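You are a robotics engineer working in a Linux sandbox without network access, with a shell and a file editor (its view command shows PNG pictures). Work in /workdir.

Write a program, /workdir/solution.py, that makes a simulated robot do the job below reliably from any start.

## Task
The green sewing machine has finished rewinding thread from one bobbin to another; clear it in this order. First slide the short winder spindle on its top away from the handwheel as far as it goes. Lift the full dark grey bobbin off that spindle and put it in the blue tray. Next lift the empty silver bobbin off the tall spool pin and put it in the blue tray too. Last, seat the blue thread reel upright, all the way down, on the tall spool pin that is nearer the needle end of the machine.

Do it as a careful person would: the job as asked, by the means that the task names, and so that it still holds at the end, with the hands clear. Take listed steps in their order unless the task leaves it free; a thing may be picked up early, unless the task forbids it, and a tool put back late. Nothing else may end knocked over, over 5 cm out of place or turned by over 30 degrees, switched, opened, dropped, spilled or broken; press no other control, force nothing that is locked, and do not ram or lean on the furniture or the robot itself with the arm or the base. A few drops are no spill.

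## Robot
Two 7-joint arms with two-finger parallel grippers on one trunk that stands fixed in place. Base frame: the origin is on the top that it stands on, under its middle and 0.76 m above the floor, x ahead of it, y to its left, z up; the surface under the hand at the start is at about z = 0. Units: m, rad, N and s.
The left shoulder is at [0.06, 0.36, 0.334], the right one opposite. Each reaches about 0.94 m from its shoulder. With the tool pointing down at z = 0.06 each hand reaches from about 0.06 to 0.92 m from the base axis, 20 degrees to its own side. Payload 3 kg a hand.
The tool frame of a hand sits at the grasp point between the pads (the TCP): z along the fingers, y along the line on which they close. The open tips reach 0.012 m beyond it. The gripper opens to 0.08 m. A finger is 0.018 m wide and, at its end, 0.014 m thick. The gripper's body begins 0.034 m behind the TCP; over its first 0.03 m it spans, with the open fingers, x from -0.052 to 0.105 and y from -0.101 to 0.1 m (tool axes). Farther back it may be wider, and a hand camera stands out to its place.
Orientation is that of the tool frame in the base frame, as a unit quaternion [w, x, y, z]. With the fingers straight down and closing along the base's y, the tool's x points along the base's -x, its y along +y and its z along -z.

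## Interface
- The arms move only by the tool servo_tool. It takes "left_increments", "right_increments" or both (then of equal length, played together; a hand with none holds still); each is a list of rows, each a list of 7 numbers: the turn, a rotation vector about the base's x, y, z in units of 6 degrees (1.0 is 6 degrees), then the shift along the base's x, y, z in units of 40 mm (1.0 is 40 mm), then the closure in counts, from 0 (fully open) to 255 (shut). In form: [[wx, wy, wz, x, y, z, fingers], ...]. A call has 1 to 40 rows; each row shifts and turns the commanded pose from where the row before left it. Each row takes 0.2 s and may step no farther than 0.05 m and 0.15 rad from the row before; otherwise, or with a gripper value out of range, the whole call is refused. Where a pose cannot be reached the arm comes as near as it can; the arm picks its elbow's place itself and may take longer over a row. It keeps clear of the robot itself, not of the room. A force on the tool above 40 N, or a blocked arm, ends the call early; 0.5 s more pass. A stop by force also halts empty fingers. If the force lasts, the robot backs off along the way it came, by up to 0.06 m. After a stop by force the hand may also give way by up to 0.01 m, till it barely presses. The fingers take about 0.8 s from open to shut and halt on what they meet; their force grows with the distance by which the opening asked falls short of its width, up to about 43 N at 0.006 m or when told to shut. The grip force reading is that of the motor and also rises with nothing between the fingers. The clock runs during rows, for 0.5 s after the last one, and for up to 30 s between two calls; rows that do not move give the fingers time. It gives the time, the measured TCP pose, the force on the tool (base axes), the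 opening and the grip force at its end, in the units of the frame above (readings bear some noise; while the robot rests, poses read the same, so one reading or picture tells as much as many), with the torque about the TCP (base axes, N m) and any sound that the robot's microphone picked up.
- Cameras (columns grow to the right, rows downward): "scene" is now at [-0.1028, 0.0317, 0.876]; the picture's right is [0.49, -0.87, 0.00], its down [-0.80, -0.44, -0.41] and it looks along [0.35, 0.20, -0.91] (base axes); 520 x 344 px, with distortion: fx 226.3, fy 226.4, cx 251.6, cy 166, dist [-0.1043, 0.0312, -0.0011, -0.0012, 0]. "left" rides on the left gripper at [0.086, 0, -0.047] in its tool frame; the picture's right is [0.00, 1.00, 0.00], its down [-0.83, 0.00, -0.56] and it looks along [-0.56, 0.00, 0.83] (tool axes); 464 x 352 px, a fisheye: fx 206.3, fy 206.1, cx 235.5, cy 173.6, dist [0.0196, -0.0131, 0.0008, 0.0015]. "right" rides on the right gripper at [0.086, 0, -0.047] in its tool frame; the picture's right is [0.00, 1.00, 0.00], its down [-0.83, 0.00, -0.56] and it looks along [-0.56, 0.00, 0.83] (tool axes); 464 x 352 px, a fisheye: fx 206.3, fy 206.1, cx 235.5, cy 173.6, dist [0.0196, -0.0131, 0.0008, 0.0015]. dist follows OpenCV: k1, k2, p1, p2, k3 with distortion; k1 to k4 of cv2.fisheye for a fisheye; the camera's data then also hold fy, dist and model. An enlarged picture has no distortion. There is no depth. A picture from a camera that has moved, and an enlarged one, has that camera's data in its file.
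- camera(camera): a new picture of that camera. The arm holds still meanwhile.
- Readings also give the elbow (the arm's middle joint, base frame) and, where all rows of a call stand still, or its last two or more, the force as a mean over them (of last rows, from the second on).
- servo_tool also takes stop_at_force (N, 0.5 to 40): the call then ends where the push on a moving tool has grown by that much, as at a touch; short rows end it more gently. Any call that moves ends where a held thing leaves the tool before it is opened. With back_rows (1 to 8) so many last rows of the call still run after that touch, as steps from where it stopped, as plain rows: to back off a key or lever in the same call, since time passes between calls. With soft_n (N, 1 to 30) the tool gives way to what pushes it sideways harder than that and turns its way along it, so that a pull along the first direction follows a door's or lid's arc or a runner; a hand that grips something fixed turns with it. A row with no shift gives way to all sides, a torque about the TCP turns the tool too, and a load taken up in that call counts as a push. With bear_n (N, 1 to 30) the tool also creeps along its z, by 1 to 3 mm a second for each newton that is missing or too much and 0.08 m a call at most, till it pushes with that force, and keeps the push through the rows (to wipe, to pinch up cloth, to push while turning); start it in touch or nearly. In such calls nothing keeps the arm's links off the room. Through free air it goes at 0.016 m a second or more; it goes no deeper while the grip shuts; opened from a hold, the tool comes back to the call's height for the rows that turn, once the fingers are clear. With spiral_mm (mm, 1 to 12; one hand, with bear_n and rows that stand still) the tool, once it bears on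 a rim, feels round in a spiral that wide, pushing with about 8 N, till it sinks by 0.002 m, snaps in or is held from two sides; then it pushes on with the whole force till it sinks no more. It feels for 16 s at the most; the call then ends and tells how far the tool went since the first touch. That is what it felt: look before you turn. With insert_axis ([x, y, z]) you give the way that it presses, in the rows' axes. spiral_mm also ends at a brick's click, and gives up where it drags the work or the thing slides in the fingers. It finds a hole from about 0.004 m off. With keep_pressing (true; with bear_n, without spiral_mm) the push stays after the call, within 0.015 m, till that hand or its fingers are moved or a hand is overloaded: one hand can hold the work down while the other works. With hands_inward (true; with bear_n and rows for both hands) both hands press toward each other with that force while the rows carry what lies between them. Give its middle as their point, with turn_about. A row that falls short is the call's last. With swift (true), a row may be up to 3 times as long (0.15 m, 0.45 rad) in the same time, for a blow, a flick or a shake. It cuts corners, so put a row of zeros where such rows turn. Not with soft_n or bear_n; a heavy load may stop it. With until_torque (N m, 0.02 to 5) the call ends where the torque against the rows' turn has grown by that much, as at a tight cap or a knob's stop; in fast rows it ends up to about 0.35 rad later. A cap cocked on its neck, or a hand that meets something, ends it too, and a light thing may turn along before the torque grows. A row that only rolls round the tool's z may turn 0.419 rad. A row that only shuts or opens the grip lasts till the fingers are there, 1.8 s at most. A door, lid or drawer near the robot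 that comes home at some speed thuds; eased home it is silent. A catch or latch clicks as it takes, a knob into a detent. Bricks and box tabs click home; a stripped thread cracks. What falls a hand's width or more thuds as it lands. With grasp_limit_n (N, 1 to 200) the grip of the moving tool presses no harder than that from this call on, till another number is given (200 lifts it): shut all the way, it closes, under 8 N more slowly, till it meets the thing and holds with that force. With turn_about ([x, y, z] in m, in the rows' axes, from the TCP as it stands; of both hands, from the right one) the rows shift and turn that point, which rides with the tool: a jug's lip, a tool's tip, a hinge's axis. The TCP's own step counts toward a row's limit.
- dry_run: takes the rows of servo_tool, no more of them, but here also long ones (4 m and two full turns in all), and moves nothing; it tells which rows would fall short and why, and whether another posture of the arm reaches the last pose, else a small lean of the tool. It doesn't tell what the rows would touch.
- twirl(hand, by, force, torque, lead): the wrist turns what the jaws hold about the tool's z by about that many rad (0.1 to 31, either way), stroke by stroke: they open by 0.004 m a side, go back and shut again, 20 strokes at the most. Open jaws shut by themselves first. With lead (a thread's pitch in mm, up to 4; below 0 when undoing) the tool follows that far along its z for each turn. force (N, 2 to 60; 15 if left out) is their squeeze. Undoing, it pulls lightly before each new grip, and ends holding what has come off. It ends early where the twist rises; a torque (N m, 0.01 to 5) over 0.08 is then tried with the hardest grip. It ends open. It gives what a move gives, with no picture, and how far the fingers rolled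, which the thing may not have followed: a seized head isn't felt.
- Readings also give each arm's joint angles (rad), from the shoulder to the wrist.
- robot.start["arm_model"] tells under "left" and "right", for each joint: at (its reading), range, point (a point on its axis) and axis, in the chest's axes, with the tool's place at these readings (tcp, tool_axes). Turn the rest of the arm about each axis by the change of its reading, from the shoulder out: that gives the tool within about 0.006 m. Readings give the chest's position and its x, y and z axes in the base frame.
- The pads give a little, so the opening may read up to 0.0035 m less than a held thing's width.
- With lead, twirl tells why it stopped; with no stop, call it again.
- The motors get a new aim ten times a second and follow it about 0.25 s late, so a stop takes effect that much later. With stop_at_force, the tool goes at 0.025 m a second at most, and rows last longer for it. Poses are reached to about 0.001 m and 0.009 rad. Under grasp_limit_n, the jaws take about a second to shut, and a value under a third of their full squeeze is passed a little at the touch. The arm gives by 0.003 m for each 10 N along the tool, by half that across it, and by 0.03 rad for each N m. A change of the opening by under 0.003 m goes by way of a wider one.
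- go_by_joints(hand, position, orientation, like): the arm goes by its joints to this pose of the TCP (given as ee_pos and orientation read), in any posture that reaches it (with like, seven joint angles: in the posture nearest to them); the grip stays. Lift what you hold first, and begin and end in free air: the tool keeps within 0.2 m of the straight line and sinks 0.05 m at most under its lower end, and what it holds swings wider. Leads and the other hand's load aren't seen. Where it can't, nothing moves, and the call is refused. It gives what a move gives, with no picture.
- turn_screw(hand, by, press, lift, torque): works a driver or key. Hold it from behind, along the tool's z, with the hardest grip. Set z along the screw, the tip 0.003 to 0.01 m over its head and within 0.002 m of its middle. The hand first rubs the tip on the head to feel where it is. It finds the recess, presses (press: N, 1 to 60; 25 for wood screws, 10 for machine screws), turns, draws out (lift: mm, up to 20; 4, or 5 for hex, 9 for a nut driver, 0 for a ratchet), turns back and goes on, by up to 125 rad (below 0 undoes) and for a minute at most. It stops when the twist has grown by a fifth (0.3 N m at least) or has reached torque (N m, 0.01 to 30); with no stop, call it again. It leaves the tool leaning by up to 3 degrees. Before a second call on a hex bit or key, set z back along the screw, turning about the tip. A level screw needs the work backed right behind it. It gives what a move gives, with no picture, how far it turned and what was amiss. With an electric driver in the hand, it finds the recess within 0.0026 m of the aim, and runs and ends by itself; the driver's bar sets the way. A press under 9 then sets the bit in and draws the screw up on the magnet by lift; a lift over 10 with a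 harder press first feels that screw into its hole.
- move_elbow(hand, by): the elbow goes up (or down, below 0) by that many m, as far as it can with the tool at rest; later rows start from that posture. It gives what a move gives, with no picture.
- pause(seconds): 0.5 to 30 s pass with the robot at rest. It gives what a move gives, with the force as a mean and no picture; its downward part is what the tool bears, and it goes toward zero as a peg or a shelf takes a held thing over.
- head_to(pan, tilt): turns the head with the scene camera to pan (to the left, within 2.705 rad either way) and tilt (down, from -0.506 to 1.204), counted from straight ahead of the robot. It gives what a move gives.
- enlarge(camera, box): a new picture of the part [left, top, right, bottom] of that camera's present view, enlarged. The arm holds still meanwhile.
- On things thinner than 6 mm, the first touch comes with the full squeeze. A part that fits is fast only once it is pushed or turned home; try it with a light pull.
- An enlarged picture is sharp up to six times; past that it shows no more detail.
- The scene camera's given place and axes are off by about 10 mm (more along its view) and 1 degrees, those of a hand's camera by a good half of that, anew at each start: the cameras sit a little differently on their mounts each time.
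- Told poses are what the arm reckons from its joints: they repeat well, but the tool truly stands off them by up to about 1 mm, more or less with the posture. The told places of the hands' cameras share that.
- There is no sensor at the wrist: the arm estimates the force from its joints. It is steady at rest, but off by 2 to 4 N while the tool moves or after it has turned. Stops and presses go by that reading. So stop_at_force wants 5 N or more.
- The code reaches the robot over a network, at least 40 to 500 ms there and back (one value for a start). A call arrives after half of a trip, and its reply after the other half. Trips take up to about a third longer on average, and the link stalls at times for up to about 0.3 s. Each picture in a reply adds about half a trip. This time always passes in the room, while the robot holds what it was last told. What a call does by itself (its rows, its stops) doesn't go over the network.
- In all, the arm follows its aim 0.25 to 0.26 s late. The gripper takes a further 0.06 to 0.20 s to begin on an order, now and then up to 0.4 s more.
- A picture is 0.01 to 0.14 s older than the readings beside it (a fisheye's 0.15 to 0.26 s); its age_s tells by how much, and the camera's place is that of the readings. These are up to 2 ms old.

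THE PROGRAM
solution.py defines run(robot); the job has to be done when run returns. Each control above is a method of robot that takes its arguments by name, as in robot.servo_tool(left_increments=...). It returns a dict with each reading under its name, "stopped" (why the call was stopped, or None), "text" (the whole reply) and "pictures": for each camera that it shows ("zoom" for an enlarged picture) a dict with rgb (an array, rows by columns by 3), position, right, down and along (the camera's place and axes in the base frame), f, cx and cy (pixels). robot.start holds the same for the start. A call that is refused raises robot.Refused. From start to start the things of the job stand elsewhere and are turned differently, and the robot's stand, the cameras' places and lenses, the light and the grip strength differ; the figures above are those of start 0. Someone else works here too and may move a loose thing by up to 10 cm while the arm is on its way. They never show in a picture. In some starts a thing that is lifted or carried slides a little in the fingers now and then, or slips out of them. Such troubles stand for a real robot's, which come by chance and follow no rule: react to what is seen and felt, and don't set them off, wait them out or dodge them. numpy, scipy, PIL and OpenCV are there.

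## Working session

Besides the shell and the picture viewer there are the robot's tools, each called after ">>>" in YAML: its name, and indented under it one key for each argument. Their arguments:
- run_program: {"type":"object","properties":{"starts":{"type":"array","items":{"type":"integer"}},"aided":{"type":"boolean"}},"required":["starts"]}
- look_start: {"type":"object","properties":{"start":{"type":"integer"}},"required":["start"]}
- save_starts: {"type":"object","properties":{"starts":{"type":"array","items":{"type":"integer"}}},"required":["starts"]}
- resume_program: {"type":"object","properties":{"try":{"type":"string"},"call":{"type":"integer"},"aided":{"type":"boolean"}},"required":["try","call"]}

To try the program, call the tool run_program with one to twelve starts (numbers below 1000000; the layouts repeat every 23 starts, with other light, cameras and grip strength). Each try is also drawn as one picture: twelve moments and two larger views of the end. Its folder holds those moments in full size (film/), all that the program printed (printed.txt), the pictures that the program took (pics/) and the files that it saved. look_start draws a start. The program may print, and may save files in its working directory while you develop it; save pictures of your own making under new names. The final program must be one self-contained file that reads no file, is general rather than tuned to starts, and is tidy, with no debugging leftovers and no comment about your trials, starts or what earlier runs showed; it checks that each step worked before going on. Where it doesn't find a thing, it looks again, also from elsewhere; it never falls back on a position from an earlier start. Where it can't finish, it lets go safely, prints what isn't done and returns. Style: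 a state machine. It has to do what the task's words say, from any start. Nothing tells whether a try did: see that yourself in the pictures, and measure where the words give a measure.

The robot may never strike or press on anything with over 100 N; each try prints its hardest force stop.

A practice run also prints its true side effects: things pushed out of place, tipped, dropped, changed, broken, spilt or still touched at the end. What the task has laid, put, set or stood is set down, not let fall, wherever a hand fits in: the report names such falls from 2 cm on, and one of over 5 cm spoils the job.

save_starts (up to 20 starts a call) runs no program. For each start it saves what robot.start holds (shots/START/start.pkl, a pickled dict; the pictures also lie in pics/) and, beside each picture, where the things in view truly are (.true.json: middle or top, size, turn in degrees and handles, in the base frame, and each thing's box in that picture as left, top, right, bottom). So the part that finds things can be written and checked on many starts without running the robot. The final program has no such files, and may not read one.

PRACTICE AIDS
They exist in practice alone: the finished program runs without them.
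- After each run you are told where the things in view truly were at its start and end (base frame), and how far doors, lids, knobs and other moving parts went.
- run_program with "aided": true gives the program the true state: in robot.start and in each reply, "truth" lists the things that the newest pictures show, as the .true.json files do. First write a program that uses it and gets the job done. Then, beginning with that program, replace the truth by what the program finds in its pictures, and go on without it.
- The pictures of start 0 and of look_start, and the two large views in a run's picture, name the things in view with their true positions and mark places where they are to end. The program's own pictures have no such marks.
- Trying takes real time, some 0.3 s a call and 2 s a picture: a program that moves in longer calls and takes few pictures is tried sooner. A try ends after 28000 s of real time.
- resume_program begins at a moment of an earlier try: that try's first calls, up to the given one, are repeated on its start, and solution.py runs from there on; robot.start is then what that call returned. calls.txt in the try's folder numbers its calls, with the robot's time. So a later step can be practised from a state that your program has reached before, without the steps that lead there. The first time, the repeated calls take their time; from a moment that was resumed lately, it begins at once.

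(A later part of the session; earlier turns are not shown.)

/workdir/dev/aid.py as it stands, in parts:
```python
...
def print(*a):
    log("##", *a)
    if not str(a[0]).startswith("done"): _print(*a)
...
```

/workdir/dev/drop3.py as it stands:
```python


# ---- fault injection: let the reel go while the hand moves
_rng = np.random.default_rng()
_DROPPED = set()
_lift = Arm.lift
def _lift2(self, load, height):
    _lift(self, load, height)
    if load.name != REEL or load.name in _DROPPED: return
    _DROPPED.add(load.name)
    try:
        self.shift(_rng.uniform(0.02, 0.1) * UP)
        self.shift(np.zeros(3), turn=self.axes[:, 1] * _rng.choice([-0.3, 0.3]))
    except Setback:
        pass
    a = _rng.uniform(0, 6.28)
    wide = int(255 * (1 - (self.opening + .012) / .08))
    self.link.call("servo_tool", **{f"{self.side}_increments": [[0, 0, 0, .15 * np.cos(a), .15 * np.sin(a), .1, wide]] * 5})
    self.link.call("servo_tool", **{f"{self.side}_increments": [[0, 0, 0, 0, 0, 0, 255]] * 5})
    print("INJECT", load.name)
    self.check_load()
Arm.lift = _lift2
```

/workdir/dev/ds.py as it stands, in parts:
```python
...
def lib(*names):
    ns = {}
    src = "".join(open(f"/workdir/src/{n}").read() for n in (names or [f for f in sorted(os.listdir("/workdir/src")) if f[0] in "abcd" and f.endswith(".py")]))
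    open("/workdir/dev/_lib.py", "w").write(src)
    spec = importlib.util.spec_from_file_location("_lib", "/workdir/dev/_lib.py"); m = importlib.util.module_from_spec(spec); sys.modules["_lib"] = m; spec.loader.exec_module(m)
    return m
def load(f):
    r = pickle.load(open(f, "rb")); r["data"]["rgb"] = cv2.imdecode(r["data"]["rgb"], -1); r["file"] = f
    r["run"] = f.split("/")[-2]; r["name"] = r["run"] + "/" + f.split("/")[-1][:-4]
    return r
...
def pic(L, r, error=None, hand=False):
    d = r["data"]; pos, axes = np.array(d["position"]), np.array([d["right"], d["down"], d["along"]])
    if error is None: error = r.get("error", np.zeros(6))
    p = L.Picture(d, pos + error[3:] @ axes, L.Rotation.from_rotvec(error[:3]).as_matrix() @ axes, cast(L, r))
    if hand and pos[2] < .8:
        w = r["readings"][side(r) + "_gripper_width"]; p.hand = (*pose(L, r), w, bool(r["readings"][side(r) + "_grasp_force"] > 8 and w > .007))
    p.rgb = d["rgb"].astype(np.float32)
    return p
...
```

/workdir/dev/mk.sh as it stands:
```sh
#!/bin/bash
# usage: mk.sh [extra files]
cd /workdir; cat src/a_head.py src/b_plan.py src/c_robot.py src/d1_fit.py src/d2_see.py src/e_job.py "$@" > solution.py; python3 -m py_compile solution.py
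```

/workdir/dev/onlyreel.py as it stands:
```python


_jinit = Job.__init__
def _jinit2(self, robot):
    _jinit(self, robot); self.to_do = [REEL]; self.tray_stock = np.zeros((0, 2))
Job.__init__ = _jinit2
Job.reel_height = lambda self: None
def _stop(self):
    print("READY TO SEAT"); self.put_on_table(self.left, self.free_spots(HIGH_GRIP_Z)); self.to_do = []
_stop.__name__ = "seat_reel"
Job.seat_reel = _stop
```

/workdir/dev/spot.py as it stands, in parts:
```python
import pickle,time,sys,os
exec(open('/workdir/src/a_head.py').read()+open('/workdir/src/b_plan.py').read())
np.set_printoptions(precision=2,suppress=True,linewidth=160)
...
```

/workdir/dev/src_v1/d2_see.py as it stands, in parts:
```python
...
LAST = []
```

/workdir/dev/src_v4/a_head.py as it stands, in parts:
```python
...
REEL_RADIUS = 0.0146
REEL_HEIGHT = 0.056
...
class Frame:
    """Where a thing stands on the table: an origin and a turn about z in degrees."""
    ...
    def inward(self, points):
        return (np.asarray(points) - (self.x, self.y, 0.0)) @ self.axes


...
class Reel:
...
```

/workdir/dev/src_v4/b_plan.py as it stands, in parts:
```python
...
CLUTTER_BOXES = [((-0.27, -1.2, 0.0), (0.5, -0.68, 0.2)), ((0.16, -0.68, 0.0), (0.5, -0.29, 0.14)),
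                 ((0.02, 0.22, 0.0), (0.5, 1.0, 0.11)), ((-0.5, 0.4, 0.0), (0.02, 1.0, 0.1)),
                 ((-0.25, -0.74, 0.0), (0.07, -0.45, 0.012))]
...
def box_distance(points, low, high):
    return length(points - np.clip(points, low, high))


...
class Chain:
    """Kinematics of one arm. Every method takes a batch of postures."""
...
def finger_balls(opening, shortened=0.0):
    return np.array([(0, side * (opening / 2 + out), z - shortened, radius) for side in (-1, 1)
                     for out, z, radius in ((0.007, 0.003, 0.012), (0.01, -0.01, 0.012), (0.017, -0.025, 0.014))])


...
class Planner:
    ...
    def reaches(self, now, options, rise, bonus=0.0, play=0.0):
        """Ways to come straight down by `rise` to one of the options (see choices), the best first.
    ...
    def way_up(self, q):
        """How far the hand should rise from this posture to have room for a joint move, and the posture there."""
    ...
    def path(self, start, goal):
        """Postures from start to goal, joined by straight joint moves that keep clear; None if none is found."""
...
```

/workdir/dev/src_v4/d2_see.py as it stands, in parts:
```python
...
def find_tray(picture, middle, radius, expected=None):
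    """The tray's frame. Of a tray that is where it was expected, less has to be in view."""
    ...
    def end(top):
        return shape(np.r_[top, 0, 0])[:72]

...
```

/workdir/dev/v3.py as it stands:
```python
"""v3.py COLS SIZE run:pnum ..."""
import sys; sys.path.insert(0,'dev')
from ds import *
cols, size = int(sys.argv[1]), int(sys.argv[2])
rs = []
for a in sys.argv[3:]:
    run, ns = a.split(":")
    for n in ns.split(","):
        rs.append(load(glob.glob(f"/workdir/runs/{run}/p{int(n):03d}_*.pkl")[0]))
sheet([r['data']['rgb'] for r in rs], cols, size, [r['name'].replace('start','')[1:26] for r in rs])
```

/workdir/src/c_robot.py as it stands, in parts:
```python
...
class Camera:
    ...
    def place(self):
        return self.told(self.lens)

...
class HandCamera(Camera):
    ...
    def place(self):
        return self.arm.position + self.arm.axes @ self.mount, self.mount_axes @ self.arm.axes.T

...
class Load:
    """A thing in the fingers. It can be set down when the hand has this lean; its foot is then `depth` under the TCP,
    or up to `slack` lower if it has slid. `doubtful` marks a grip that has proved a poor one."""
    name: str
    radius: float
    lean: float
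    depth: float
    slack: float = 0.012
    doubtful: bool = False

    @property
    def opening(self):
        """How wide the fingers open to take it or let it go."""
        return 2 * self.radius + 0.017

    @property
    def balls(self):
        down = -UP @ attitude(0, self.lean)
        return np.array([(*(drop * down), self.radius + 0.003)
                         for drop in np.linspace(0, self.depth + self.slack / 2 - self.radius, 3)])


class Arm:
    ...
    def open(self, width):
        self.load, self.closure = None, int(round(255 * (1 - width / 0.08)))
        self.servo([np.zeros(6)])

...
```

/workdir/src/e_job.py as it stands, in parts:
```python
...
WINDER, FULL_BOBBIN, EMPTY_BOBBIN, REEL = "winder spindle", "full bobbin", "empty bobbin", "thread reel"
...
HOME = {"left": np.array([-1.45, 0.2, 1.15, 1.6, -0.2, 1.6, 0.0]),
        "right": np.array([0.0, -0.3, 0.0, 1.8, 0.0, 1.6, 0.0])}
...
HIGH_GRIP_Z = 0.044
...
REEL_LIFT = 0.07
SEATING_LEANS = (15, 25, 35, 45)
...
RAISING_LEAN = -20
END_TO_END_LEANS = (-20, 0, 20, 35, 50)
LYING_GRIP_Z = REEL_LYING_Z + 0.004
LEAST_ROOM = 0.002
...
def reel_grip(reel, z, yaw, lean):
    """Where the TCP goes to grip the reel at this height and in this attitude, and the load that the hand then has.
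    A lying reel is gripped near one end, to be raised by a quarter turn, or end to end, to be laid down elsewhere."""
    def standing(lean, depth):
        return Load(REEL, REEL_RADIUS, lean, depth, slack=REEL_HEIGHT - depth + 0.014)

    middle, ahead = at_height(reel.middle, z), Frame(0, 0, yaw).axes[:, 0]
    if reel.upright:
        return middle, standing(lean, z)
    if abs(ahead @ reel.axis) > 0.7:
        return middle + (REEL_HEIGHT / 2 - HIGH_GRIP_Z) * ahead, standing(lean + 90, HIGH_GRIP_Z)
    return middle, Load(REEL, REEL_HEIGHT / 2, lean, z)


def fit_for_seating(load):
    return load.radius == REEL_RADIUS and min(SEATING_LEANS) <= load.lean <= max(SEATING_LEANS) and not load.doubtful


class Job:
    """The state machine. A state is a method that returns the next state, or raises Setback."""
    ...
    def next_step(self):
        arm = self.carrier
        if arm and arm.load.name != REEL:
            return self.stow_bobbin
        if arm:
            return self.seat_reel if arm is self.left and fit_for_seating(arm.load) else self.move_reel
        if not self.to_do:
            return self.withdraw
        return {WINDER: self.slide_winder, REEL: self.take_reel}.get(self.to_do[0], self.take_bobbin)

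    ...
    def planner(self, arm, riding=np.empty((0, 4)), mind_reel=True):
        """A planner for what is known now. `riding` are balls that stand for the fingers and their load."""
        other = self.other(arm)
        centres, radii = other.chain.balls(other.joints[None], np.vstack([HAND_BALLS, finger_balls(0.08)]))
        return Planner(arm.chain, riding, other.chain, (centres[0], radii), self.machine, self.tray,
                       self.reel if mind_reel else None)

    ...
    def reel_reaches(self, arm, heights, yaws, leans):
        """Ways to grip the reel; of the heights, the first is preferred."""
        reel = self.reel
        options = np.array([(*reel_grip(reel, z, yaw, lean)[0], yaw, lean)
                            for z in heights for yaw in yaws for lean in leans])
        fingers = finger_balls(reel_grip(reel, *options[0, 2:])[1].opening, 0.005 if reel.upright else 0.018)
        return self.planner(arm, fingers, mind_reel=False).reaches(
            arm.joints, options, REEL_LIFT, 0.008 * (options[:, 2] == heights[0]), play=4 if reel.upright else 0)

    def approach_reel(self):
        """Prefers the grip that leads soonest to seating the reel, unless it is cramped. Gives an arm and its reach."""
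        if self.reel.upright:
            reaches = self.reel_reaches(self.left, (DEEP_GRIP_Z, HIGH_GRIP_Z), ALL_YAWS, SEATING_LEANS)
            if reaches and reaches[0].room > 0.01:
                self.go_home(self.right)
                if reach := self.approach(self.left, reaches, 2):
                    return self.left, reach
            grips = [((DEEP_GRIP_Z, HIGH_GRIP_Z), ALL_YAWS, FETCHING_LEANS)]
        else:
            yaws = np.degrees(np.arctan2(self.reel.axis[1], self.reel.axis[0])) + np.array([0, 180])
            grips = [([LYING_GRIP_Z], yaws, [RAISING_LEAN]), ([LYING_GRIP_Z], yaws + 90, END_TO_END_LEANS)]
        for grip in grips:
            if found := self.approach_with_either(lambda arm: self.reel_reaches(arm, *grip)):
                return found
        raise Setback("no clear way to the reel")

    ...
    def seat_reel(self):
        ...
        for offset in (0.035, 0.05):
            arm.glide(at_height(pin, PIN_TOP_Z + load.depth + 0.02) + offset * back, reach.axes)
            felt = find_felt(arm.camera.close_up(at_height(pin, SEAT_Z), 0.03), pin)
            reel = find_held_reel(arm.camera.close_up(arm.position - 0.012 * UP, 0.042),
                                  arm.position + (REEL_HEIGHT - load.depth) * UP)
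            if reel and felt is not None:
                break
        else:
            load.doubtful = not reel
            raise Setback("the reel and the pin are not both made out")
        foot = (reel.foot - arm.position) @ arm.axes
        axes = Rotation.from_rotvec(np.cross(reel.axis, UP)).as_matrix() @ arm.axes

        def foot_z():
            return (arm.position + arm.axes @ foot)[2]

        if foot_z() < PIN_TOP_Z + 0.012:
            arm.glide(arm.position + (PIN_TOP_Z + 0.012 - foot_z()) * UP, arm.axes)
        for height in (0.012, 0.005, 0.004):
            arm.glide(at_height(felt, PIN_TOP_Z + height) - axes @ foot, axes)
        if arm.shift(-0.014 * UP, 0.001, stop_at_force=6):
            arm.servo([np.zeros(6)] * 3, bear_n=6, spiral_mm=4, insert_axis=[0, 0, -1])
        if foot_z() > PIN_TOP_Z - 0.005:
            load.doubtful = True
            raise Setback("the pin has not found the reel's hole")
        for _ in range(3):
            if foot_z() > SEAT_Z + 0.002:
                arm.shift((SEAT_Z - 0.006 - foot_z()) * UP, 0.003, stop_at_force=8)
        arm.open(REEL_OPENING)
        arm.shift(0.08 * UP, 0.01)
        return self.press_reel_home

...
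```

```bash
cd /workdir; cp -r src dev/src_v5; cat > dev/t_roll.py <<'E'
"""coverage for lying reels: t_roll.py SRC FIRST LAST"""
import sys, time, json, collections; sys.path.insert(0,'dev')
from ds import *
import types
SRC = sys.argv[1]
src = "".join(open(f"/workdir/{SRC}/{n}").read() for n in sorted(os.listdir(f"/workdir/{SRC}")) if n.endswith(".py"))
L = types.ModuleType("L"); sys.modules["L"] = L; exec(src, L.__dict__)
start = pickle.load(open("shots/0/start.pkl", "rb"))
layouts = json.load(open("dev/layouts.json"))
class A:
    def __init__(s, side): s.side, s.chain, s.joints, s.riding = side, L.Chain(start, side), L.HOME[side], L.finger_balls(.03)
class J(L.Job):
    def __init__(s): s.left, s.right = A("left"), A("right")
    def go_home(s, *a): pass
    def calibrate(s, a): pass
    def approach(s, arm, rs, tries=4):
        tried = []
        for r in rs:
            if len(tried) == tries: break
            if r.room < L.LEAST_ROOM or any(np.abs(r.entry - o).max() < .5 for o in tried): continue
            tried.append(r.entry); p = s.planner(arm, arm.riding)
            if p.path(p.way_up(arm.joints)[1], p.way_up(r.entry)[1]): return r
job = J()
def blocked(p, axis):
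    pts = p + np.outer([-.02, 0, .02], axis); loc = job.machine.inward(pts); m = .0146
    return (any((L.box_distance(loc, *b) < m).any() for b in L.MACHINE_BOXES) or (L.box_distance(job.tray.inward(pts), *L.TRAY_BOX) < m).any()
        or (np.hypot(*pts[:, :2].T) < .056 + m).any() or (np.hypot(pts[:, 0] - .06, pts[:, 1] - .36) < .085 + m).any() or (L.box_distance(pts - (.06, .36, 0), (-.155, -.096, 0), (.03, .096, .02)) < m).any()
        or (L.box_distance(loc, *L.CLUTTER_BOXES[4]) < m).any())
count = collections.Counter()
for seed in range(int(sys.argv[2]), int(sys.argv[3])):
    rng = np.random.default_rng(seed)
    n, pin, at = layouts[rng.integers(23)]
    job.machine, job.tray = L.Frame(*pin, 0), L.Frame(pin[0] - .16, pin[1] - .332, -5)
    while True:
        a = rng.uniform(0, 6.283); way = np.array([np.cos(a), np.sin(a), 0]); axis = np.cross(way, L.UP)
        p = np.r_[np.array(at) + rng.random() * (np.array([.28, .12]) - at) + rng.normal(0, .03, 2), .0135]
        if not blocked(p, axis): break
    for _ in range(int(rng.exponential(.1) / .003)):
        if blocked(p + .003 * way, axis) or p[0] < -.08: break
        p = p + .003 * way
    job.reel = L.Reel(p, axis); t = time.time()
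    for attempt in range(2):
        try:
            arm, r = job.approach_reel(); load = L.reel_grip(job.reel, r.place[2], r.yaw, r.lean)[1]
            res = "raise" if load.depth > .03 else "ends" if load.radius > .02 else "across"; break
        except L.Setback: res = "FAIL"
    count[res] += 1
    if res != "raise": print(seed, pin, np.round(p[:2], 3), np.round(job.machine.inward(p)[:2], 3), round(np.degrees(np.arctan2(axis[1], axis[0])) % 180), res, "" if res == "FAIL" else f"{arm.side} {r.yaw:.0f} {r.lean:.0f} {r.room:.3f}", f"{time.time() - t:.0f}s", flush=True)
print(count)
E
python3 - <<'E'
p='/workdir/src/e_job.py'; s=open(p).read()
def rep(a,b):
    global s
    assert s.count(a)==1,a
    s=s.replace(a,b)
rep("""END_TO_END_LEANS = (-20, 0, 20, 35, 50)
""","""LYING_LEANS = (-15, 0, 15, 30, 42, 50)
""")
rep("""    A lying reel is gripped near one end, to be raised by a quarter turn, or end to end, to be laid down elsewhere.\"\"\"
    def standing(lean, depth):
        return Load(REEL, REEL_RADIUS, lean, depth, slack=REEL_HEIGHT - depth + 0.014)
""","""    A lying reel is gripped end to end or near one end. At the raising lean a quarter turn then stands it up;
    at any other it can only be laid down elsewhere.\"\"\"
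    def standing(lean, depth):
        return Load(REEL, REEL_RADIUS, lean, depth, slack=REEL_HEIGHT - depth + 0.014,
                    seatable=min(SEATING_LEANS) <= lean <= max(SEATING_LEANS))
""")
rep("""    if abs(ahead @ reel.axis) > 0.7:
        return middle + (REEL_HEIGHT / 2 - HIGH_GRIP_Z) * ahead, standing(lean + 90, HIGH_GRIP_Z)
    return middle, Load(REEL, REEL_HEIGHT / 2, lean, z)


def fit_for_seating(load):
    return load.radius == REEL_RADIUS and min(SEATING_LEANS) <= load.lean <= max(SEATING_LEANS) and not load.doubtful
""","""    if abs(ahead @ reel.axis) < 0.7:
        return middle, Load(REEL, REEL_HEIGHT / 2, lean, z)
    near_end = middle + (HIGH_GRIP_Z - REEL_HEIGHT / 2) * np.sign(lean * ahead @ reel.axis) * reel.axis
    return near_end, standing(lean + 90, HIGH_GRIP_Z) if lean == RAISING_LEAN else Load(REEL, REEL_RADIUS, lean, z)
""")
rep("arm is self.left and fit_for_seating(arm.load)","arm is self.left and arm.load.seatable")
rep("            load.doubtful = not reel\n","            load.seatable = bool(reel)\n")
rep("            load.doubtful = True\n","            load.seatable = False\n")
rep("""        \"\"\"Ways to grip the reel; of the heights, the first is preferred.\"\"\"
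""","""        \"\"\"Ways to grip the reel. Of the heights the first is preferred, and of the yaws those square to it.\"\"\"
""")
rep("""        return self.planner(arm, fingers, mind_reel=False).reaches(
            arm.joints, options, REEL_LIFT, 0.008 * (options[:, 2] == heights[0]), play=4 if reel.upright else 0)
""","""        askew = np.abs(np.sin(2 * np.radians(options[:, 3] - reel.yaw)))
        bonus, play = (0.008 * (options[:, 2] == heights[0]), 4) if reel.upright else (-0.008 * askew, 0)
        return self.planner(arm, fingers, mind_reel=False).reaches(arm.joints, options, REEL_LIFT, bonus, play)
""")
rep("""            yaws = np.degrees(np.arctan2(self.reel.axis[1], self.reel.axis[0])) + np.array([0, 180])
            grips = [([LYING_GRIP_Z], yaws, [RAISING_LEAN]), ([LYING_GRIP_Z], yaws + 90, END_TO_END_LEANS)]
""","""            across = self.reel.yaw + np.add.outer([0, 180], [-20, -10, 0, 10, 20]).ravel()
            end_to_end = self.reel.yaw + np.add.outer([-90, 90], [-10, 0, 10]).ravel()
            grips = [([LYING_GRIP_Z], *grip)
                     for grip in ((across, [RAISING_LEAN]), (across, LYING_LEANS), (end_to_end, LYING_LEANS))]
""")
open(p,'w').write(s)
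p='/workdir/src/c_robot.py'; s=open(p).read()
rep("`doubtful` marks a grip that has proved a poor one.","`seatable` marks a grip in which the reel can be put on the pin.")
rep("    doubtful: bool = False","    seatable: bool = False")
open(p,'w').write(s)
p='/workdir/src/a_head.py'; s=open(p).read()
rep("""    @property
    def foot(self):""","""    @property
    def yaw(self):
        return np.degrees(np.arctan2(self.axis[1], self.axis[0]))

    @property
    def foot(self):""")
open(p,'w').write(s)
E
export OPENBLAS_NUM_THREADS=1
(timeout 560 python3 dev/t_roll.py dev/src_v5 0 70 > dev/o0 2>&1 &  timeout 560 python3 dev/t_roll.py src 0 70 > dev/o1 2>&1; wait); cat dev/o0; echo; cat dev/o1
```

```text
0 [0.34, 0.402] [0.274 0.166] [-0.066 -0.236] 7 FAIL  3s
1 [0.39, 0.302] [0.225 0.132] [-0.165 -0.17 ] 72 ends right -18 -20 0.019 3s
2 [0.34, 0.402] [0.167 0.297] [-0.173 -0.105] 17 FAIL  1s
4 [0.39, 0.402] [0.291 0.072] [-0.099 -0.33 ] 94 ends right 364 50 0.003 2s
6 [0.39, 0.302] [0.198 0.231] [-0.192 -0.071] 34 ends right 124 0 0.012 2s
7 [0.34, 0.402] [0.107 0.046] [-0.233 -0.356] 44 FAIL  3s
10 [0.34, 0.402] [0.24  0.168] [-0.1   -0.234] 139 FAIL  2s
12 [0.39, 0.302] [0.274 0.248] [-0.116 -0.054] 71 FAIL  1s
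14 [0.34, 0.402] [0.227 0.159] [-0.113 -0.243] 107 FAIL  4s
16 [0.39, 0.352] [0.159 0.252] [-0.231 -0.1  ] 65 ends right 155 -20 0.014 3s
19 [0.39, 0.352] [0.177 0.085] [-0.213 -0.267] 63 ends right 153 0 0.021 2s
21 [0.39, 0.302] [0.277 0.079] [-0.113 -0.223] 83 FAIL  2s
23 [0.39, 0.352] [-0.081  0.188] [-0.471 -0.164] 141 ends right 231 20 0.012 17s
25 [0.34, 0.402] [0.044 0.174] [-0.296 -0.228] 90 FAIL  2s
26 [0.34, 0.402] [0.304 0.16 ] [-0.036 -0.242] 153 FAIL  1s
27 [0.39, 0.352] [-0.039  0.24 ] [-0.429 -0.112] 23 ends right 293 50 0.003 3s
28 [0.39, 0.352] [0.263 0.123] [-0.127 -0.229] 49 FAIL  2s
30 [0.39, 0.302] [0.126 0.273] [-0.264 -0.029] 64 FAIL  0s
31 [0.39, 0.352] [0.199 0.172] [-0.191 -0.18 ] 114 ends right 24 0 0.021 3s
32 [0.39, 0.352] [0.203 0.174] [-0.187 -0.178] 116 ends right 386 0 0.021 2s
35 [0.39, 0.302] [0.279 0.199] [-0.111 -0.103] 90 FAIL  0s
36 [0.39, 0.302] [0.13  0.242] [-0.26 -0.06] 53 ends right 143 -20 0.009 2s
37 [0.34, 0.402] [0.052 0.183] [-0.288 -0.219] 148 ends right 238 20 0.005 2s
39 [0.39, 0.352] [-0.082  0.076] [-0.472 -0.276] 104 FAIL  9s
40 [0.39, 0.352] [0.29  0.085] [-0.1   -0.267] 160 ends left 250 35 0.003 1s
42 [0.39, 0.302] [0.274 0.146] [-0.116 -0.156] 81 FAIL  1s
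43 [0.34, 0.402] [0.054 0.137] [-0.286 -0.265] 106 ends right 16 20 0.016 2s
45 [0.34, 0.402] [0.245 0.1  ] [-0.095 -0.302] 100 ends right 190 20 0.008 3s
46 [0.34, 0.402] [0.266 0.075] [-0.074 -0.327] 179 FAIL  2s
47 [0.39, 0.302] [0.204 0.048] [-0.186 -0.254] 1 ends left -89 0 0.011 2s
48 [0.39, 0.302] [0.263 0.16 ] [-0.127 -0.142] 41 FAIL  1s
50 [0.34, 0.402] [0.172 0.159] [-0.168 -0.243] 30 FAIL  3s
53 [0.34, 0.402] [0.082 0.033] [-0.258 -0.369] 169 FAIL  2s
54 [0.39, 0.402] [0.241 0.17 ] [-0.149 -0.232] 97 FAIL  3s
55 [0.39, 0.352] [0.222 0.112] [-0.168 -0.24 ] 43 FAIL  3s
57 [0.39, 0.352] [0.291 0.118] [-0.099 -0.234] 146 FAIL  2s
60 [0.39, 0.352] [0.504 0.07 ] [ 0.114 -0.282] 100 ends right 10 -20 0.012 2s
63 [0.39, 0.302] [0.275 0.144] [-0.115 -0.158] 87 FAIL  1s
65 [0.39, 0.352] [0.312 0.089] [-0.078 -0.263] 124 FAIL  2s
66 [0.34, 0.402] [0.061 0.078] [-0.279 -0.324] 112 ends left 382 35 0.002 2s
67 [0.39, 0.402] [0.223 0.263] [-0.167 -0.139] 136 FAIL  2s
68 [0.34, 0.402] [0.221 0.155] [-0.119 -0.247] 35 FAIL  3s
69 [0.39, 0.352] [0.278 0.103] [-0.112 -0.249] 24 FAIL  3s
Counter({'raise': 27, 'FAIL': 26, 'ends': 17})

0 [0.34, 0.402] [0.274 0.166] [-0.066 -0.236] 7 FAIL  6s
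2 [0.34, 0.402] [0.167 0.297] [-0.173 -0.105] 17 FAIL  1s
4 [0.39, 0.402] [0.291 0.072] [-0.099 -0.33 ] 94 ends left -6 42 0.007 5s
6 [0.39, 0.302] [0.198 0.231] [-0.192 -0.071] 34 across right 14 0 0.012 4s
7 [0.34, 0.402] [0.107 0.046] [-0.233 -0.356] 44 FAIL  7s
10 [0.34, 0.402] [0.24  0.168] [-0.1   -0.234] 139 FAIL  5s
12 [0.39, 0.302] [0.274 0.248] [-0.116 -0.054] 71 FAIL  2s
14 [0.34, 0.402] [0.227 0.159] [-0.113 -0.243] 107 across right 87 -15 0.004 2s
21 [0.39, 0.302] [0.277 0.079] [-0.113 -0.223] 83 across left -77 30 0.007 5s
26 [0.34, 0.402] [0.304 0.16 ] [-0.036 -0.242] 153 FAIL  4s
27 [0.39, 0.352] [-0.039  0.24 ] [-0.429 -0.112] 23 ends right -67 42 0.006 37s
28 [0.39, 0.352] [0.263 0.123] [-0.127 -0.229] 49 across right 59 -15 0.007 3s
30 [0.39, 0.302] [0.126 0.273] [-0.264 -0.029] 64 FAIL  5s
31 [0.39, 0.352] [0.199 0.172] [-0.191 -0.18 ] 114 across right 134 0 0.011 3s
32 [0.39, 0.352] [0.203 0.174] [-0.187 -0.178] 116 across right 136 0 0.008 3s
35 [0.39, 0.302] [0.279 0.199] [-0.111 -0.103] 90 FAIL  2s
39 [0.39, 0.352] [-0.082  0.076] [-0.472 -0.276] 104 across right 94 42 0.008 15s
40 [0.39, 0.352] [0.29  0.085] [-0.1   -0.267] 160 ends right 70 -15 0.008 4s
42 [0.39, 0.302] [0.274 0.146] [-0.116 -0.156] 81 FAIL  3s
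45 [0.34, 0.402] [0.245 0.1  ] [-0.095 -0.302] 100 ends right 190 15 0.008 5s
50 [0.34, 0.402] [0.172 0.159] [-0.168 -0.243] 30 across right 50 0 0.003 4s
53 [0.34, 0.402] [0.082 0.033] [-0.258 -0.369] 169 FAIL  7s
54 [0.39, 0.402] [0.241 0.17 ] [-0.149 -0.232] 97 across left 267 30 0.007 4s
55 [0.39, 0.352] [0.222 0.112] [-0.168 -0.24 ] 43 across left 63 0 0.011 5s
57 [0.39, 0.352] [0.291 0.118] [-0.099 -0.234] 146 across left 166 50 0.003 4s
60 [0.39, 0.352] [0.504 0.07 ] [ 0.114 -0.282] 100 across right 100 15 0.003 3s
63 [0.39, 0.302] [0.275 0.144] [-0.115 -0.158] 87 FAIL  3s
67 [0.39, 0.402] [0.223 0.263] [-0.167 -0.139] 136 FAIL  4s
68 [0.34, 0.402] [0.221 0.155] [-0.119 -0.247] 35 FAIL  7s
69 [0.39, 0.352] [0.278 0.103] [-0.112 -0.249] 24 FAIL  6s
Counter({'raise': 40, 'FAIL': 14, 'across': 12, 'ends': 4})
```

```bash
cd /workdir; cat > dev/force_across.py <<'E'


_rr = Job.reel_reaches
_FORCED = []
def _rr2(self, arm, heights, yaws, leans):
    if not self.reel.upright:
        if list(leans) == [RAISING_LEAN] and not _FORCED: return []
        if len(yaws) == 10: yaws = yaws[[0, 4, 5, 9]]
    return _rr(self, arm, heights, yaws, leans)
Job.reel_reaches = _rr2
_gr = Job.grip_reel
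def _gr2(self, arm, grip, axes):
    if not self.reel.upright: _FORCED.append(1)
    return _gr(self, arm, grip, axes)
Job.grip_reel = _gr2
E
dev/mk.sh dev/aid.py dev/drop3.py dev/force_across.py dev/onlyreel.py && echo ok
```

```text
ok
```

>>> run_program:
  starts: [22,17,7,12]

```text
start 22: the program ran to its end; ended at 303 s after 156 calls; force stops 0; side effects: none; picture: runs/037_start22/film.png
truly, at the start (base frame, m): bobbin middle [0.362, 0.179, 0.287], turned 0.0 degrees; blue bobbin tray top [0.23, 0.02, 0.003], turned 85.0 degrees; empty bobbin middle [0.39, 0.352, 0.285], turned 0.0 degrees; thread reel middle [0.137, 0.172, 0.028], turned -7.0 degrees; green sewing machine left spool pin top [0.39, 0.352, 0.279], turned -90.0 degrees; green sewing machine handwheel middle [0.37, 0.137, 0.218], turned to -0.0 degrees (shut 0.0, open 360.0); green sewing machine carry grip middle [0.368, 0.288, 0.28], turned to -0.0 degrees (shut 0.0, open 90.0); green sewing machine tension dial middle [0.315, 0.383, 0.228], turned to 60.0 degrees (shut 0.0, open 180.0); green sewing machine stitch length slider middle [0.314, 0.229, 0.223], slid to 0.022 (shut 0.0, open 0.033)
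truly, at the end (base frame, m): bobbin middle [0.362, 0.179, 0.287], turned 0.0 degrees; blue bobbin tray top [0.223, 0.022, 0.003], turned 81.0 degrees; empty bobbin middle [0.39, 0.352, 0.285], turned 0.0 degrees; thread reel middle [0.319, 0.021, 0.028], turned -40.0 degrees; green sewing machine left spool pin top [0.39, 0.352, 0.279], turned -90.0 degrees; bobbin tray middle [0.223, 0.022, 0.011], turned 81.0 degrees; green sewing machine reverse lever middle [0.309, 0.168, 0.102], slid to -0.0 (shut 0.0, open 0.012); bobbin middle [0.208, -0.003, 0.01], turned -4.0 degrees; green sewing machine handwheel middle [0.37, 0.137, 0.218], turned to -0.0 degrees (shut 0.0, open 360.0); green machine cord middle [0.467, 0.0, 0.015]; green sewing machine stitch dial middle [0.31, 0.224, 0.135], turned to 0.0 degrees (shut 0.0, open 250.0); green sewing machine stitch length slider middle [0.314, 0.229, 0.223], slid to 0.022 (shut 0.0, open 0.033); green sewing machine plug middle [0.578, -0.03, 0.1], turned -90.0 degrees; cotton cloth middle [0.304, -0.236, 0.017], its own corners [[0.191, -0.353, 0.017], [0.407, -0.352, 0.017], [0.408, -0.132, 0.017], [0.192, -0.133, 0.017]], 100% lying open; pressing board middle [0.3, -0.24, 0.008], turned 0.0 degrees; green sewing machine middle [0.367, 0.336, 0.172], turned -90.0 degrees
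truly, parts that move: green sewing machine handwheel turns from 0 (shut) to 360 (open) degrees: -0 at the start, -0 to -0 on the way, -0 at the end; green sewing machine carry grip turns from 0 (shut) to 90 (open) degrees: -0 at the start, -0 to -0 on the way, -0 at the end; green sewing machine tension dial turns from 0 (shut) to 180 (open) degrees: 60 at the start, 60 to 60 on the way, 60 at the end; green sewing machine stitch length slider slides from 0 (shut) to 33 (open) mm: 22 at the start, 22 to 22 on the way, 22 at the end; green sewing machine stitch dial turns from 0 (shut) to 250 (open) degrees: 0 at the start, 0 to 0 on the way, 0 at the end; green sewing machine reverse lever slides from 0 (shut) to 12 (open) mm: -0 at the start, -0 to -0 on the way, -0 at the end; green sewing machine bobbin cover slides from 0 (shut) to 27 (open) mm: 0 at the start, 0 to 0 on the way, 0 at the end; green sewing machine bobbin winder slides from 0 (shut) to 11 (open) mm: 11 at the start, 11 to 11 on the way, 11 at the end
INJECT thread reel
take_reel: the thread reel is no longer between the fingers
READY TO SEAT

start 17: the program ran to its end; ended at 279 s after 138 calls; force stops 0; side effects: none; picture: runs/037_start17/film.png
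truly, at the start (base frame, m): bobbin middle [0.312, 0.229, 0.287], turned 0.0 degrees; blue bobbin tray top [0.18, 0.07, 0.003], turned 85.0 degrees; empty bobbin middle [0.34, 0.402, 0.285], turned 0.0 degrees; thread reel middle [0.061, 0.221, 0.028], turned 172.0 degrees; green sewing machine left spool pin top [0.34, 0.402, 0.279], turned -90.0 degrees; green sewing machine handwheel middle [0.32, 0.187, 0.218], turned to -0.0 degrees (shut 0.0, open 360.0); green sewing machine carry grip middle [0.318, 0.338, 0.28], turned to -0.0 degrees (shut 0.0, open 90.0); green sewing machine stitch length slider middle [0.264, 0.279, 0.223], slid to 0.022 (shut 0.0, open 0.033); green sewing machine tension dial middle [0.265, 0.433, 0.228], turned to 60.0 degrees (shut 0.0, open 180.0); green sewing machine run button middle [0.268, 0.433, 0.203], slid to -0.0 (shut 0.0, open 0.003)
truly, at the end (base frame, m): bobbin middle [0.312, 0.229, 0.287], turned 0.0 degrees; blue bobbin tray top [0.18, 0.07, 0.003], turned 85.0 degrees; empty bobbin middle [0.34, 0.402, 0.285], turned 0.0 degrees; thread reel middle [0.28, 0.079, 0.028], turned -143.0 degrees; green sewing machine left spool pin top [0.34, 0.402, 0.279], turned -90.0 degrees; green sewing machine reverse lever middle [0.259, 0.218, 0.102], slid to -0.0 (shut 0.0, open 0.012); bobbin tray middle [0.18, 0.07, 0.011], turned 85.0 degrees; bobbin middle [0.165, 0.045, 0.01], turned 0.0 degrees; green sewing machine handwheel middle [0.32, 0.187, 0.218], turned to -0.0 degrees (shut 0.0, open 360.0); green machine cord middle [0.418, 0.05, 0.015]; green sewing machine stitch dial middle [0.26, 0.274, 0.135], turned to 0.0 degrees (shut 0.0, open 250.0); green sewing machine stitch length slider middle [0.264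, 0.279, 0.223], slid to 0.022 (shut 0.0, open 0.033); green sewing machine plug middle [0.528, 0.02, 0.1], turned -90.0 degrees; green sewing machine middle [0.317, 0.386, 0.172], turned -90.0 degrees; cotton cloth middle [0.254, -0.186, 0.017], its own corners [[0.141, -0.303, 0.017], [0.357, -0.302, 0.017], [0.358, -0.082, 0.017], [0.142, -0.083, 0.017]], 100% lying open; pressing board middle [0.25, -0.19, 0.008], turned 0.0 degrees
truly, parts that move: green sewing machine handwheel turns from 0 (shut) to 360 (open) degrees: -0 at the start, -0 to -0 on the way, -0 at the end; green sewing machine carry grip turns from 0 (shut) to 90 (open) degrees: -0 at the start, -0 to -0 on the way, -0 at the end; green sewing machine stitch length slider slides from 0 (shut) to 33 (open) mm: 22 at the start, 22 to 22 on the way, 22 at the end; green sewing machine tension dial turns from 0 (shut) to 180 (open) degrees: 60 at the start, 60 to 60 on the way, 60 at the end; green sewing machine run button slides from 0 (shut) to 3 (open) mm: -0 at the start, -0 to -0 on the way, -0 at the end; green sewing machine presser foot lever turns from 0 (shut) to 70 (open) degrees: 70 at the start, 70 to 70 on the way, 70 at the end; green sewing machine stitch dial turns from 0 (shut) to 250 (open) degrees: 0 at the start, 0 to 0 on the way, 0 at the end; green sewing machine reverse lever slides from 0 (shut) to 12 (open) mm: -0 at the start, -0 to -0 on the way, -0 at the end
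INJECT thread reel
take_reel: the thread reel is no longer between the fingers
READY TO SEAT

start 7: the program ran to its end; ended at 306 s after 169 calls; force stops 0; side effects: none; picture: runs/037_start7/film.png
truly, at the start (base frame, m): bobbin middle [0.362, 0.229, 0.287], turned 0.0 degrees; blue bobbin tray top [0.23, 0.07, 0.003], turned 85.0 degrees; empty bobbin middle [0.39, 0.402, 0.285], turned 0.0 degrees; thread reel middle [0.203, 0.194, 0.028], turned -51.0 degrees; green sewing machine left spool pin top [0.39, 0.402, 0.279], turned -90.0 degrees; green sewing machine handwheel middle [0.37, 0.187, 0.218], turned to -0.0 degrees (shut 0.0, open 360.0); green sewing machine carry grip middle [0.368, 0.338, 0.28], turned to -0.0 degrees (shut 0.0, open 90.0); green sewing machine tension dial middle [0.315, 0.433, 0.228], turned to 60.0 degrees (shut 0.0, open 180.0); green sewing machine stitch length slider middle [0.314, 0.279, 0.223], slid to 0.022 (shut 0.0, open 0.033)
truly, at the end (base frame, m): bobbin middle [0.362, 0.229, 0.287], turned 0.0 degrees; blue bobbin tray top [0.23, 0.07, 0.003], turned 85.0 degrees; empty bobbin middle [0.39, 0.402, 0.285], turned 0.0 degrees; thread reel middle [0.211, 0.265, 0.013], turned 18.0 degrees; green sewing machine left spool pin top [0.39, 0.402, 0.279], turned -90.0 degrees; green sewing machine presser foot lever middle [0.433, 0.492, 0.151], turned to 70.0 degrees (shut 0.0, open 70.0); green sewing machine carry grip middle [0.368, 0.338, 0.28], turned to -0.0 degrees (shut 0.0, open 90.0); green sewing machine tension dial middle [0.315, 0.433, 0.228], turned to 60.0 degrees (shut 0.0, open 180.0); lid middle [0.565, 0.69, 0.069], turned -90.0 degrees; button jar middle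 [0.565, 0.69, 0.037], turned -90.0 degrees; thread cone middle [0.485, 0.72, 0.048], turned 0.0 degrees; green sewing machine middle [0.367, 0.386, 0.172], turned -90.0 degrees
truly, parts that move: green sewing machine handwheel turns from 0 (shut) to 360 (open) degrees: -0 at the start, -0 to -0 on the way, -0 at the end; green sewing machine carry grip turns from 0 (shut) to 90 (open) degrees: -0 at the start, -0 to -0 on the way, -0 at the end; green sewing machine tension dial turns from 0 (shut) to 180 (open) degrees: 60 at the start, 60 to 60 on the way, 60 at the end; green sewing machine stitch length slider slides from 0 (shut) to 33 (open) mm: 22 at the start, 22 to 22 on the way, 22 at the end; green sewing machine stitch dial turns from 0 (shut) to 250 (open) degrees: 0 at the start, 0 to 0 on the way, 0 at the end; green sewing machine reverse lever slides from 0 (shut) to 12 (open) mm: -0 at the start, -0 to -0 on the way, -0 at the end; green sewing machine bobbin cover slides from 0 (shut) to 27 (open) mm: 0 at the start, 0 to 0 on the way, 0 at the end; green sewing machine bobbin winder slides from 0 (shut) to 11 (open) mm: 11 at the start, 11 to 11 on the way, 11 at the end
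INJECT thread reel
take_reel: the thread reel is no longer between the fingers
take_reel: no clear way to the reel
take_reel: no clear way to the reel
take_reel: no clear way to the reel
take_reel: no clear way to the reel
take_reel: no clear way to the reel
take_reel: no clear way to the reel
take_reel: no clear way to the reel
take_reel: no clear way to the reel
take_reel: no clear way to the reel
take_reel: no clear way to the reel
take_reel: no clear way to the reel
not done: seat the thread reel on its spool pin

start 12: the program ran to its end; ended at 963 s after 391 calls; force stops 0; side effects: reel blue was dropped, not set down; picture: runs/037_start12/film.png
truly, at the start (base frame, m): bobbin middle [0.362, 0.179, 0.287], turned 0.0 degrees; blue bobbin tray top [0.23, 0.02, 0.003], turned 85.0 degrees; empty bobbin middle [0.39, 0.352, 0.285], turned 0.0 degrees; thread reel middle [0.112, 0.205, 0.028], turned 21.0 degrees; green sewing machine left spool pin top [0.39, 0.352, 0.279], turned -90.0 degrees; green sewing machine carry grip middle [0.368, 0.288, 0.28], turned to -0.0 degrees (shut 0.0, open 90.0); green sewing machine tension dial middle [0.315, 0.383, 0.228], turned to 60.0 degrees (shut 0.0, open 180.0); green sewing machine stitch length slider middle [0.314, 0.229, 0.223], slid to 0.022 (shut 0.0, open 0.033); green sewing machine handwheel middle [0.37, 0.137, 0.218], turned to -0.0 degrees (shut 0.0, open 360.0); green sewing machine middle [0.367, 0.336, 0.172], turned -90.0 degrees
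truly, at the end (base frame, m): bobbin middle [0.362, 0.179, 0.287], turned 0.0 degrees; blue bobbin tray top [0.23, 0.02, 0.003], turned 85.0 degrees; empty bobbin middle [0.39, 0.352, 0.285], turned 0.0 degrees; thread reel middle [-0.006, 0.233, 0.013], turned 134.0 degrees; green sewing machine left spool pin top [0.39, 0.352, 0.279], turned -90.0 degrees; green sewing machine presser foot lever middle [0.433, 0.442, 0.151], turned to 70.0 degrees (shut 0.0, open 70.0); lid middle [0.565, 0.64, 0.069], turned -90.0 degrees; green sewing machine tension dial middle [0.315, 0.383, 0.228], turned to 60.0 degrees (shut 0.0, open 180.0); green sewing machine carry grip middle [0.368, 0.288, 0.28], turned to -0.0 degrees (shut 0.0, open 90.0); thread cone middle [0.485, 0.67, 0.048], turned 0.0 degrees; button jar middle [0.565, 0.64, 0.037], turned -90.0 degrees; green sewing machine presser foot middle [0.36, 0.444, 0.111], slid to 0.007 (shut 0.0, open 0.007)
truly, parts that move: green sewing machine carry grip turns from 0 (shut) to 90 (open) degrees: -0 at the start, -0 to -0 on the way, -0 at the end; green sewing machine tension dial turns from 0 (shut) to 180 (open) degrees: 60 at the start, 60 to 60 on the way, 60 at the end; green sewing machine stitch length slider slides from 0 (shut) to 33 (open) mm: 22 at the start, 22 to 22 on the way, 22 at the end; green sewing machine handwheel turns from 0 (shut) to 360 (open) degrees: -0 at the start, -0 to -0 on the way, -0 at the end; green sewing machine presser foot slides from 0 (shut) to 7 (open) mm: 7 at the start, 7 to 7 on the way, 7 at the end; green sewing machine stitch dial turns from 0 (shut) to 250 (open) degrees: 0 at the start, 0 to 0 on the way, 0 at the end; green sewing machine reverse lever slides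 from 0 (shut) to 12 (open) mm: -0 at the start, -0 to -0 on the way, -0 at the end; green sewing machine bobbin cover slides from 0 (shut) to 27 (open) mm: 0 at the start, 0 to 0 on the way, 0 at the end
INJECT thread reel
take_reel: the thread reel is no longer between the fingers
take_reel: the right hand fell short of its aim
take_reel: no clear way to the reel
take_reel: no clear way to the reel
take_reel: the right hand fell short of its aim
take_reel: no clear way to the reel
take_reel: no clear way to the reel
take_reel: the right hand fell short of its aim
take_reel: no clear way to the reel
take_reel: no clear way to the reel
take_reel: no clear way to the reel
take_reel: the right hand fell short of its aim
not done: seat the thread reel on its spool pin
```

```bash
cd /workdir; for s in 22 17; do echo == $s; sed -n '/INJECT/,$p' runs/037_start$s/log.txt | grep -E "approach|call|stopped|##" | grep -v "lean 34.0" | cut -c1-170; done; echo == 12; sed -n '/INJECT/,$p' runs/037_start12/log.txt | grep -vE "find_(deck|machine|tray)|lean 34.0" | head -24 | cut -c1-330
```

```text
== 22
## INJECT thread reel
## take_reel: the thread reel is no longer between the fingers
[62.6] call 35 regroup w0.0/0.0801
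[68.0] call 38 survey w0.0099/0.0801
[85.4] call 52 take_reel w0.0099/0.0801
  [85.4] approach left None
  [85.4] approach right None
  [105.3] approach right [0.1033 0.0977 0.0175] yaw 231 lean -15.0 room 0.020 [ 0.29  0.67  1.09  2.33 -0.65  0.84 -2.15]
  [120.1] approach left None
  [120.1] approach right None
  [132.7] approach right [0.1078 0.1049 0.0175] yaw 231 lean -15.0 room 0.020 [ 0.32  0.67  1.07  2.31 -0.63  0.85 -2.17]
[145.8] call 82 move_reel w0.0099/0.0261
  [154.0] approach right [ 0.32   -0.02    0.0175] yaw -150 lean -15.0 room 0.020 [-0.24  0.52  1.05  2.44 -0.54  0.78 -2.4 ]
    servo_tool t 159.4 at [0.3195, -0.0206, 0.0177] F [-1.6, -0.8, 1.5] w 0.0261 stopped touch {}
[163.0] call 90 take_reel w0.0099/0.0462
  [185.8] approach left [ 0.3086 -0.0342  0.0175] yaw 190 lean -20.0 room 0.019 [ 0.19  0.39  0.71  2.4   0.08  0.62 -2.16]
  [207.7] approach left [ 0.3142 -0.0233  0.0175] yaw 190 lean -20.0 room 0.019 [ 0.41  0.32  0.49  2.41  0.26  0.63 -2.3 ]
[222.4] call 119 move_reel w0.0258/0.0462
  [233.1] approach left [0.34  0.02  0.044] yaw -60 lean 70.0 room 0.003 [ 1.01  0.8  -0.08  1.61 -0.08  1.95 -0.12]
    servo_tool t 239.1 at [0.34, 0.02, 0.0541] F [-0.8, 3.6, -1.3] w 0.0258 stopped touch {}
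    servo_tool t 240.3 at [0.3401, 0.0198, 0.0541] F [-1.3, -2.0, 0.5] w 0.0258 stopped touch {}
    servo_tool t 241.5 at [0.3401, 0.0196, 0.0541] F [-0.1, -0.1, 1.7] w 0.0258 stopped touch {}
[245.2] call 129 take_reel w0.0459/0.0462
  [266.8] approach left [0.3302 0.0218 0.034 ] yaw -48 lean 31.689116545258727 room 0.027 [-0.16  0.71  1.07  2.18 -0.56  1.28  0.49]
  [274.1] approach left [0.3332 0.0315 0.034 ] yaw -47 lean 33.016970761254285 room 0.026 [-0.15  0.67  1.03  2.18 -0.51  1.28  0.46]
## READY TO SEAT
  [291.7] approach left [0.32  0.02  0.044] yaw -50 lean 33.016970761254285 room 0.037 [-0.12  0.66  1.06  2.18 -0.51  1.3   0.44]
== 17
## INJECT thread reel
## take_reel: the thread reel is no longer between the fingers
[78.5] call 40 regroup w0.03/0.0
[83.8] call 43 survey w0.03/0.01
[98.0] call 56 take_reel w0.03/0.01
  [98.0] approach left None
  [98.0] approach right None
  [126.8] approach right [0.1239 0.2017 0.0175] yaw 274 lean 30.0 room 0.010 [ 1.39  0.5   0.21  2.11  1.99 -0.05  1.04]
[140.6] call 76 move_reel w0.03/0.0263
  [155.3] approach right [0.34   0.06   0.0175] yaw -110 lean 30.0 room 0.017 [ 1.26  0.37 -0.15  2.32  2.13  0.12  0.95]
    servo_tool t 160.7 at [0.3385, 0.0601, 0.0181] F [-0.8, -0.2, 0.8] w 0.0263 stopped touch {}
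[164.2] call 86 take_reel w0.03/0.0462
  [190.8] approach left [0.3274 0.0601 0.0175] yaw 55 lean -20.0 room 0.015 [ 2.35  0.67 -1.22  2.61  0.63  0.57  1.54]
[205.0] call 106 move_reel w0.0263/0.0462
  [214.7] approach left [0.3   0.1   0.044] yaw -70 lean 70.0 room 0.003 [ 1.68  0.74 -0.72  2.04  0.05  1.7  -0.47]
    servo_tool t 221.1 at [0.2995, 0.099, 0.0466] F [0.1, -0.4, -2.4] w 0.0263 stopped touch {}
[224.7] call 113 take_reel w0.0462/0.0462
  [249.4] approach left [0.2971 0.0912 0.034 ] yaw -55 lean 34.702657704387455 room 0.026 [-0.31  0.56  1.14  2.4  -0.54  1.24  0.36]
## READY TO SEAT
  [267.0] approach left [0.28  0.08  0.044] yaw -60 lean 34.702657704387455 room 0.040 [-0.25  0.5   1.16  2.41 -0.51  1.24  0.3 ]
== 12
## INJECT thread reel
## take_reel: the thread reel is no longer between the fingers
[90.7] call 44 regroup w0.0/0.0801
[96.9] call 47 survey w0.01/0.0801
    p16 find_reel -> [0.0026 0.2236 0.0129] [0.72  0.694 0.   ] [0.5, 1.0] 0.9s
[116.5] call 59 take_reel w0.01/0.0801
    p18 find_reel -> [0.0026 0.2237 0.0129] [0.717 0.697 0.   ] [0.49, 1.0] 1.0s
  [116.5] approach left None
  [116.5] approach right None
    NO PATH left [-1.39  0.18  1.07  1.6  -0.18  1.6  -0.02] [ 0.82 -0.17  1.28  2.95  0.2   0.99 -0.17]
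    NO PATH left [-1.39  0.18  1.07  1.6  -0.18  1.6  -0.02] [ 0.43  0.59  1.35  2.83 -0.59  1.27  0.51]
    NO PATH left [-1.39  0.18  1.07  1.6  -0.18  1.6  -0.02] [ 1.33 -0.07  0.71  2.96  0.06  0.97 -0.05]
  [116.5] approach left None
  [116.5] approach right None
    CANT SHIFT right [0.0026 0.223  0.2269] [ 0.      0.0007 -0.2094] [ 1.06  0.41  0.36  2.01 -2.06 -0.42 -1.76] right hand would fall short: row 6, 7, 8, 9, 10, 11, 12, 13, 14, 15, 16 (row 6: the arm would meet the robot's body; short by 0.011 m and 0.0 rad; no clear posture reaches the last pose from here; it does with the to
    CANT SHIFT right [0.0026 0.2227 0.228 ] [ 0.      0.001  -0.2105] [1.05 0.18 0.65 2.28 1.79 0.29 0.94] right hand would fall short: row 6, 7, 8, 9, 10, 11, 12, 13, 14, 15, 16 (row 6: the arm would meet the robot's body; short by 0.012 m and 0.0 rad; no clear posture reaches the last pose from here; it does with the tool turn
    REFUSED go_by_joints was refused: it found no way there; nothing moved [1.35 0.51 0.41 2.19 1.28 0.05 1.37]
    servo_tool t 174.0 at [0.0037, 0.2247, 0.1627] F [0.8, -0.4, 0.7] w 0.0801 stopped None {'right hand out of reach, approached as far as the arm can': "row 4 (row 4: the arm would meet the robot's body; short by 0.004 m and 0.017 rad)"}
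## take_reel: the right hand fell short of its aim
[174.0] call 75 regroup w0.01/0.0801
[178.9] call 77 survey w0.01/0.0801
    p22 find_reel -> [0.0027 0.2237 0.0129] [0.721 0.693 0.   ] [0.36, 1.0] 0.9s
[198.6] call 89 take_reel w0.01/0.0801
    p24 find_reel -> [0.0027 0.2236 0.0129] [0.72  0.694 0.   ] [0.52, 1.0] 1.1s
```

```bash
cd /workdir; cat > dev/t_when.py <<'E'
import sys; sys.path.insert(0,'dev')
from ds import *
L = lib()
for f in sorted(glob.glob(f"runs/{sys.argv[1]}/p*_table_views.pkl")):
    r = load(f); p = pic(L, r); t = L.find_tray(p, np.array([.17,.07,0]), .42)
    print(r["name"], r["readings"]["t"], t)
E
OPENBLAS_NUM_THREADS=1 python3 dev/t_when.py 037_start22; python3 dev/v3.py 3 420 037_start22:$(ls runs/037_start22 | grep table_views | tail -3 | cut -c2-4 | tr '\n' ',' | sed 's/,$//')
```

```text
037_start22/p004_table_views 19.1 Frame(x=np.float64(0.22589922553648334), y=np.float64(0.01190383245420325), yaw=np.float64(-5.4373415107798015))
037_start22/p006_table_views 25.7 Frame(x=np.float64(0.22586333056130414), y=np.float64(0.011871635437413455), yaw=np.float64(-5.341156088664292))
037_start22/p012_table_views 85.4 Frame(x=np.float64(0.22586325266307988), y=np.float64(0.011825808184480252), yaw=np.float64(-5.333026724573758))
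037_start22/p014_table_views 85.4 Frame(x=np.float64(0.22589737956801537), y=np.float64(0.011890716226596236), yaw=np.float64(-5.352251614599678))
037_start22/p020_table_views 171.1 Frame(x=np.float64(0.22585427146936862), y=np.float64(0.0118571452037497), yaw=np.float64(-5.518620676868056))
037_start22/p025_table_views 251.7 Frame(x=np.float64(0.2187124143567003), y=np.float64(0.014059212417224104), yaw=np.float64(-9.90880515809172))
```

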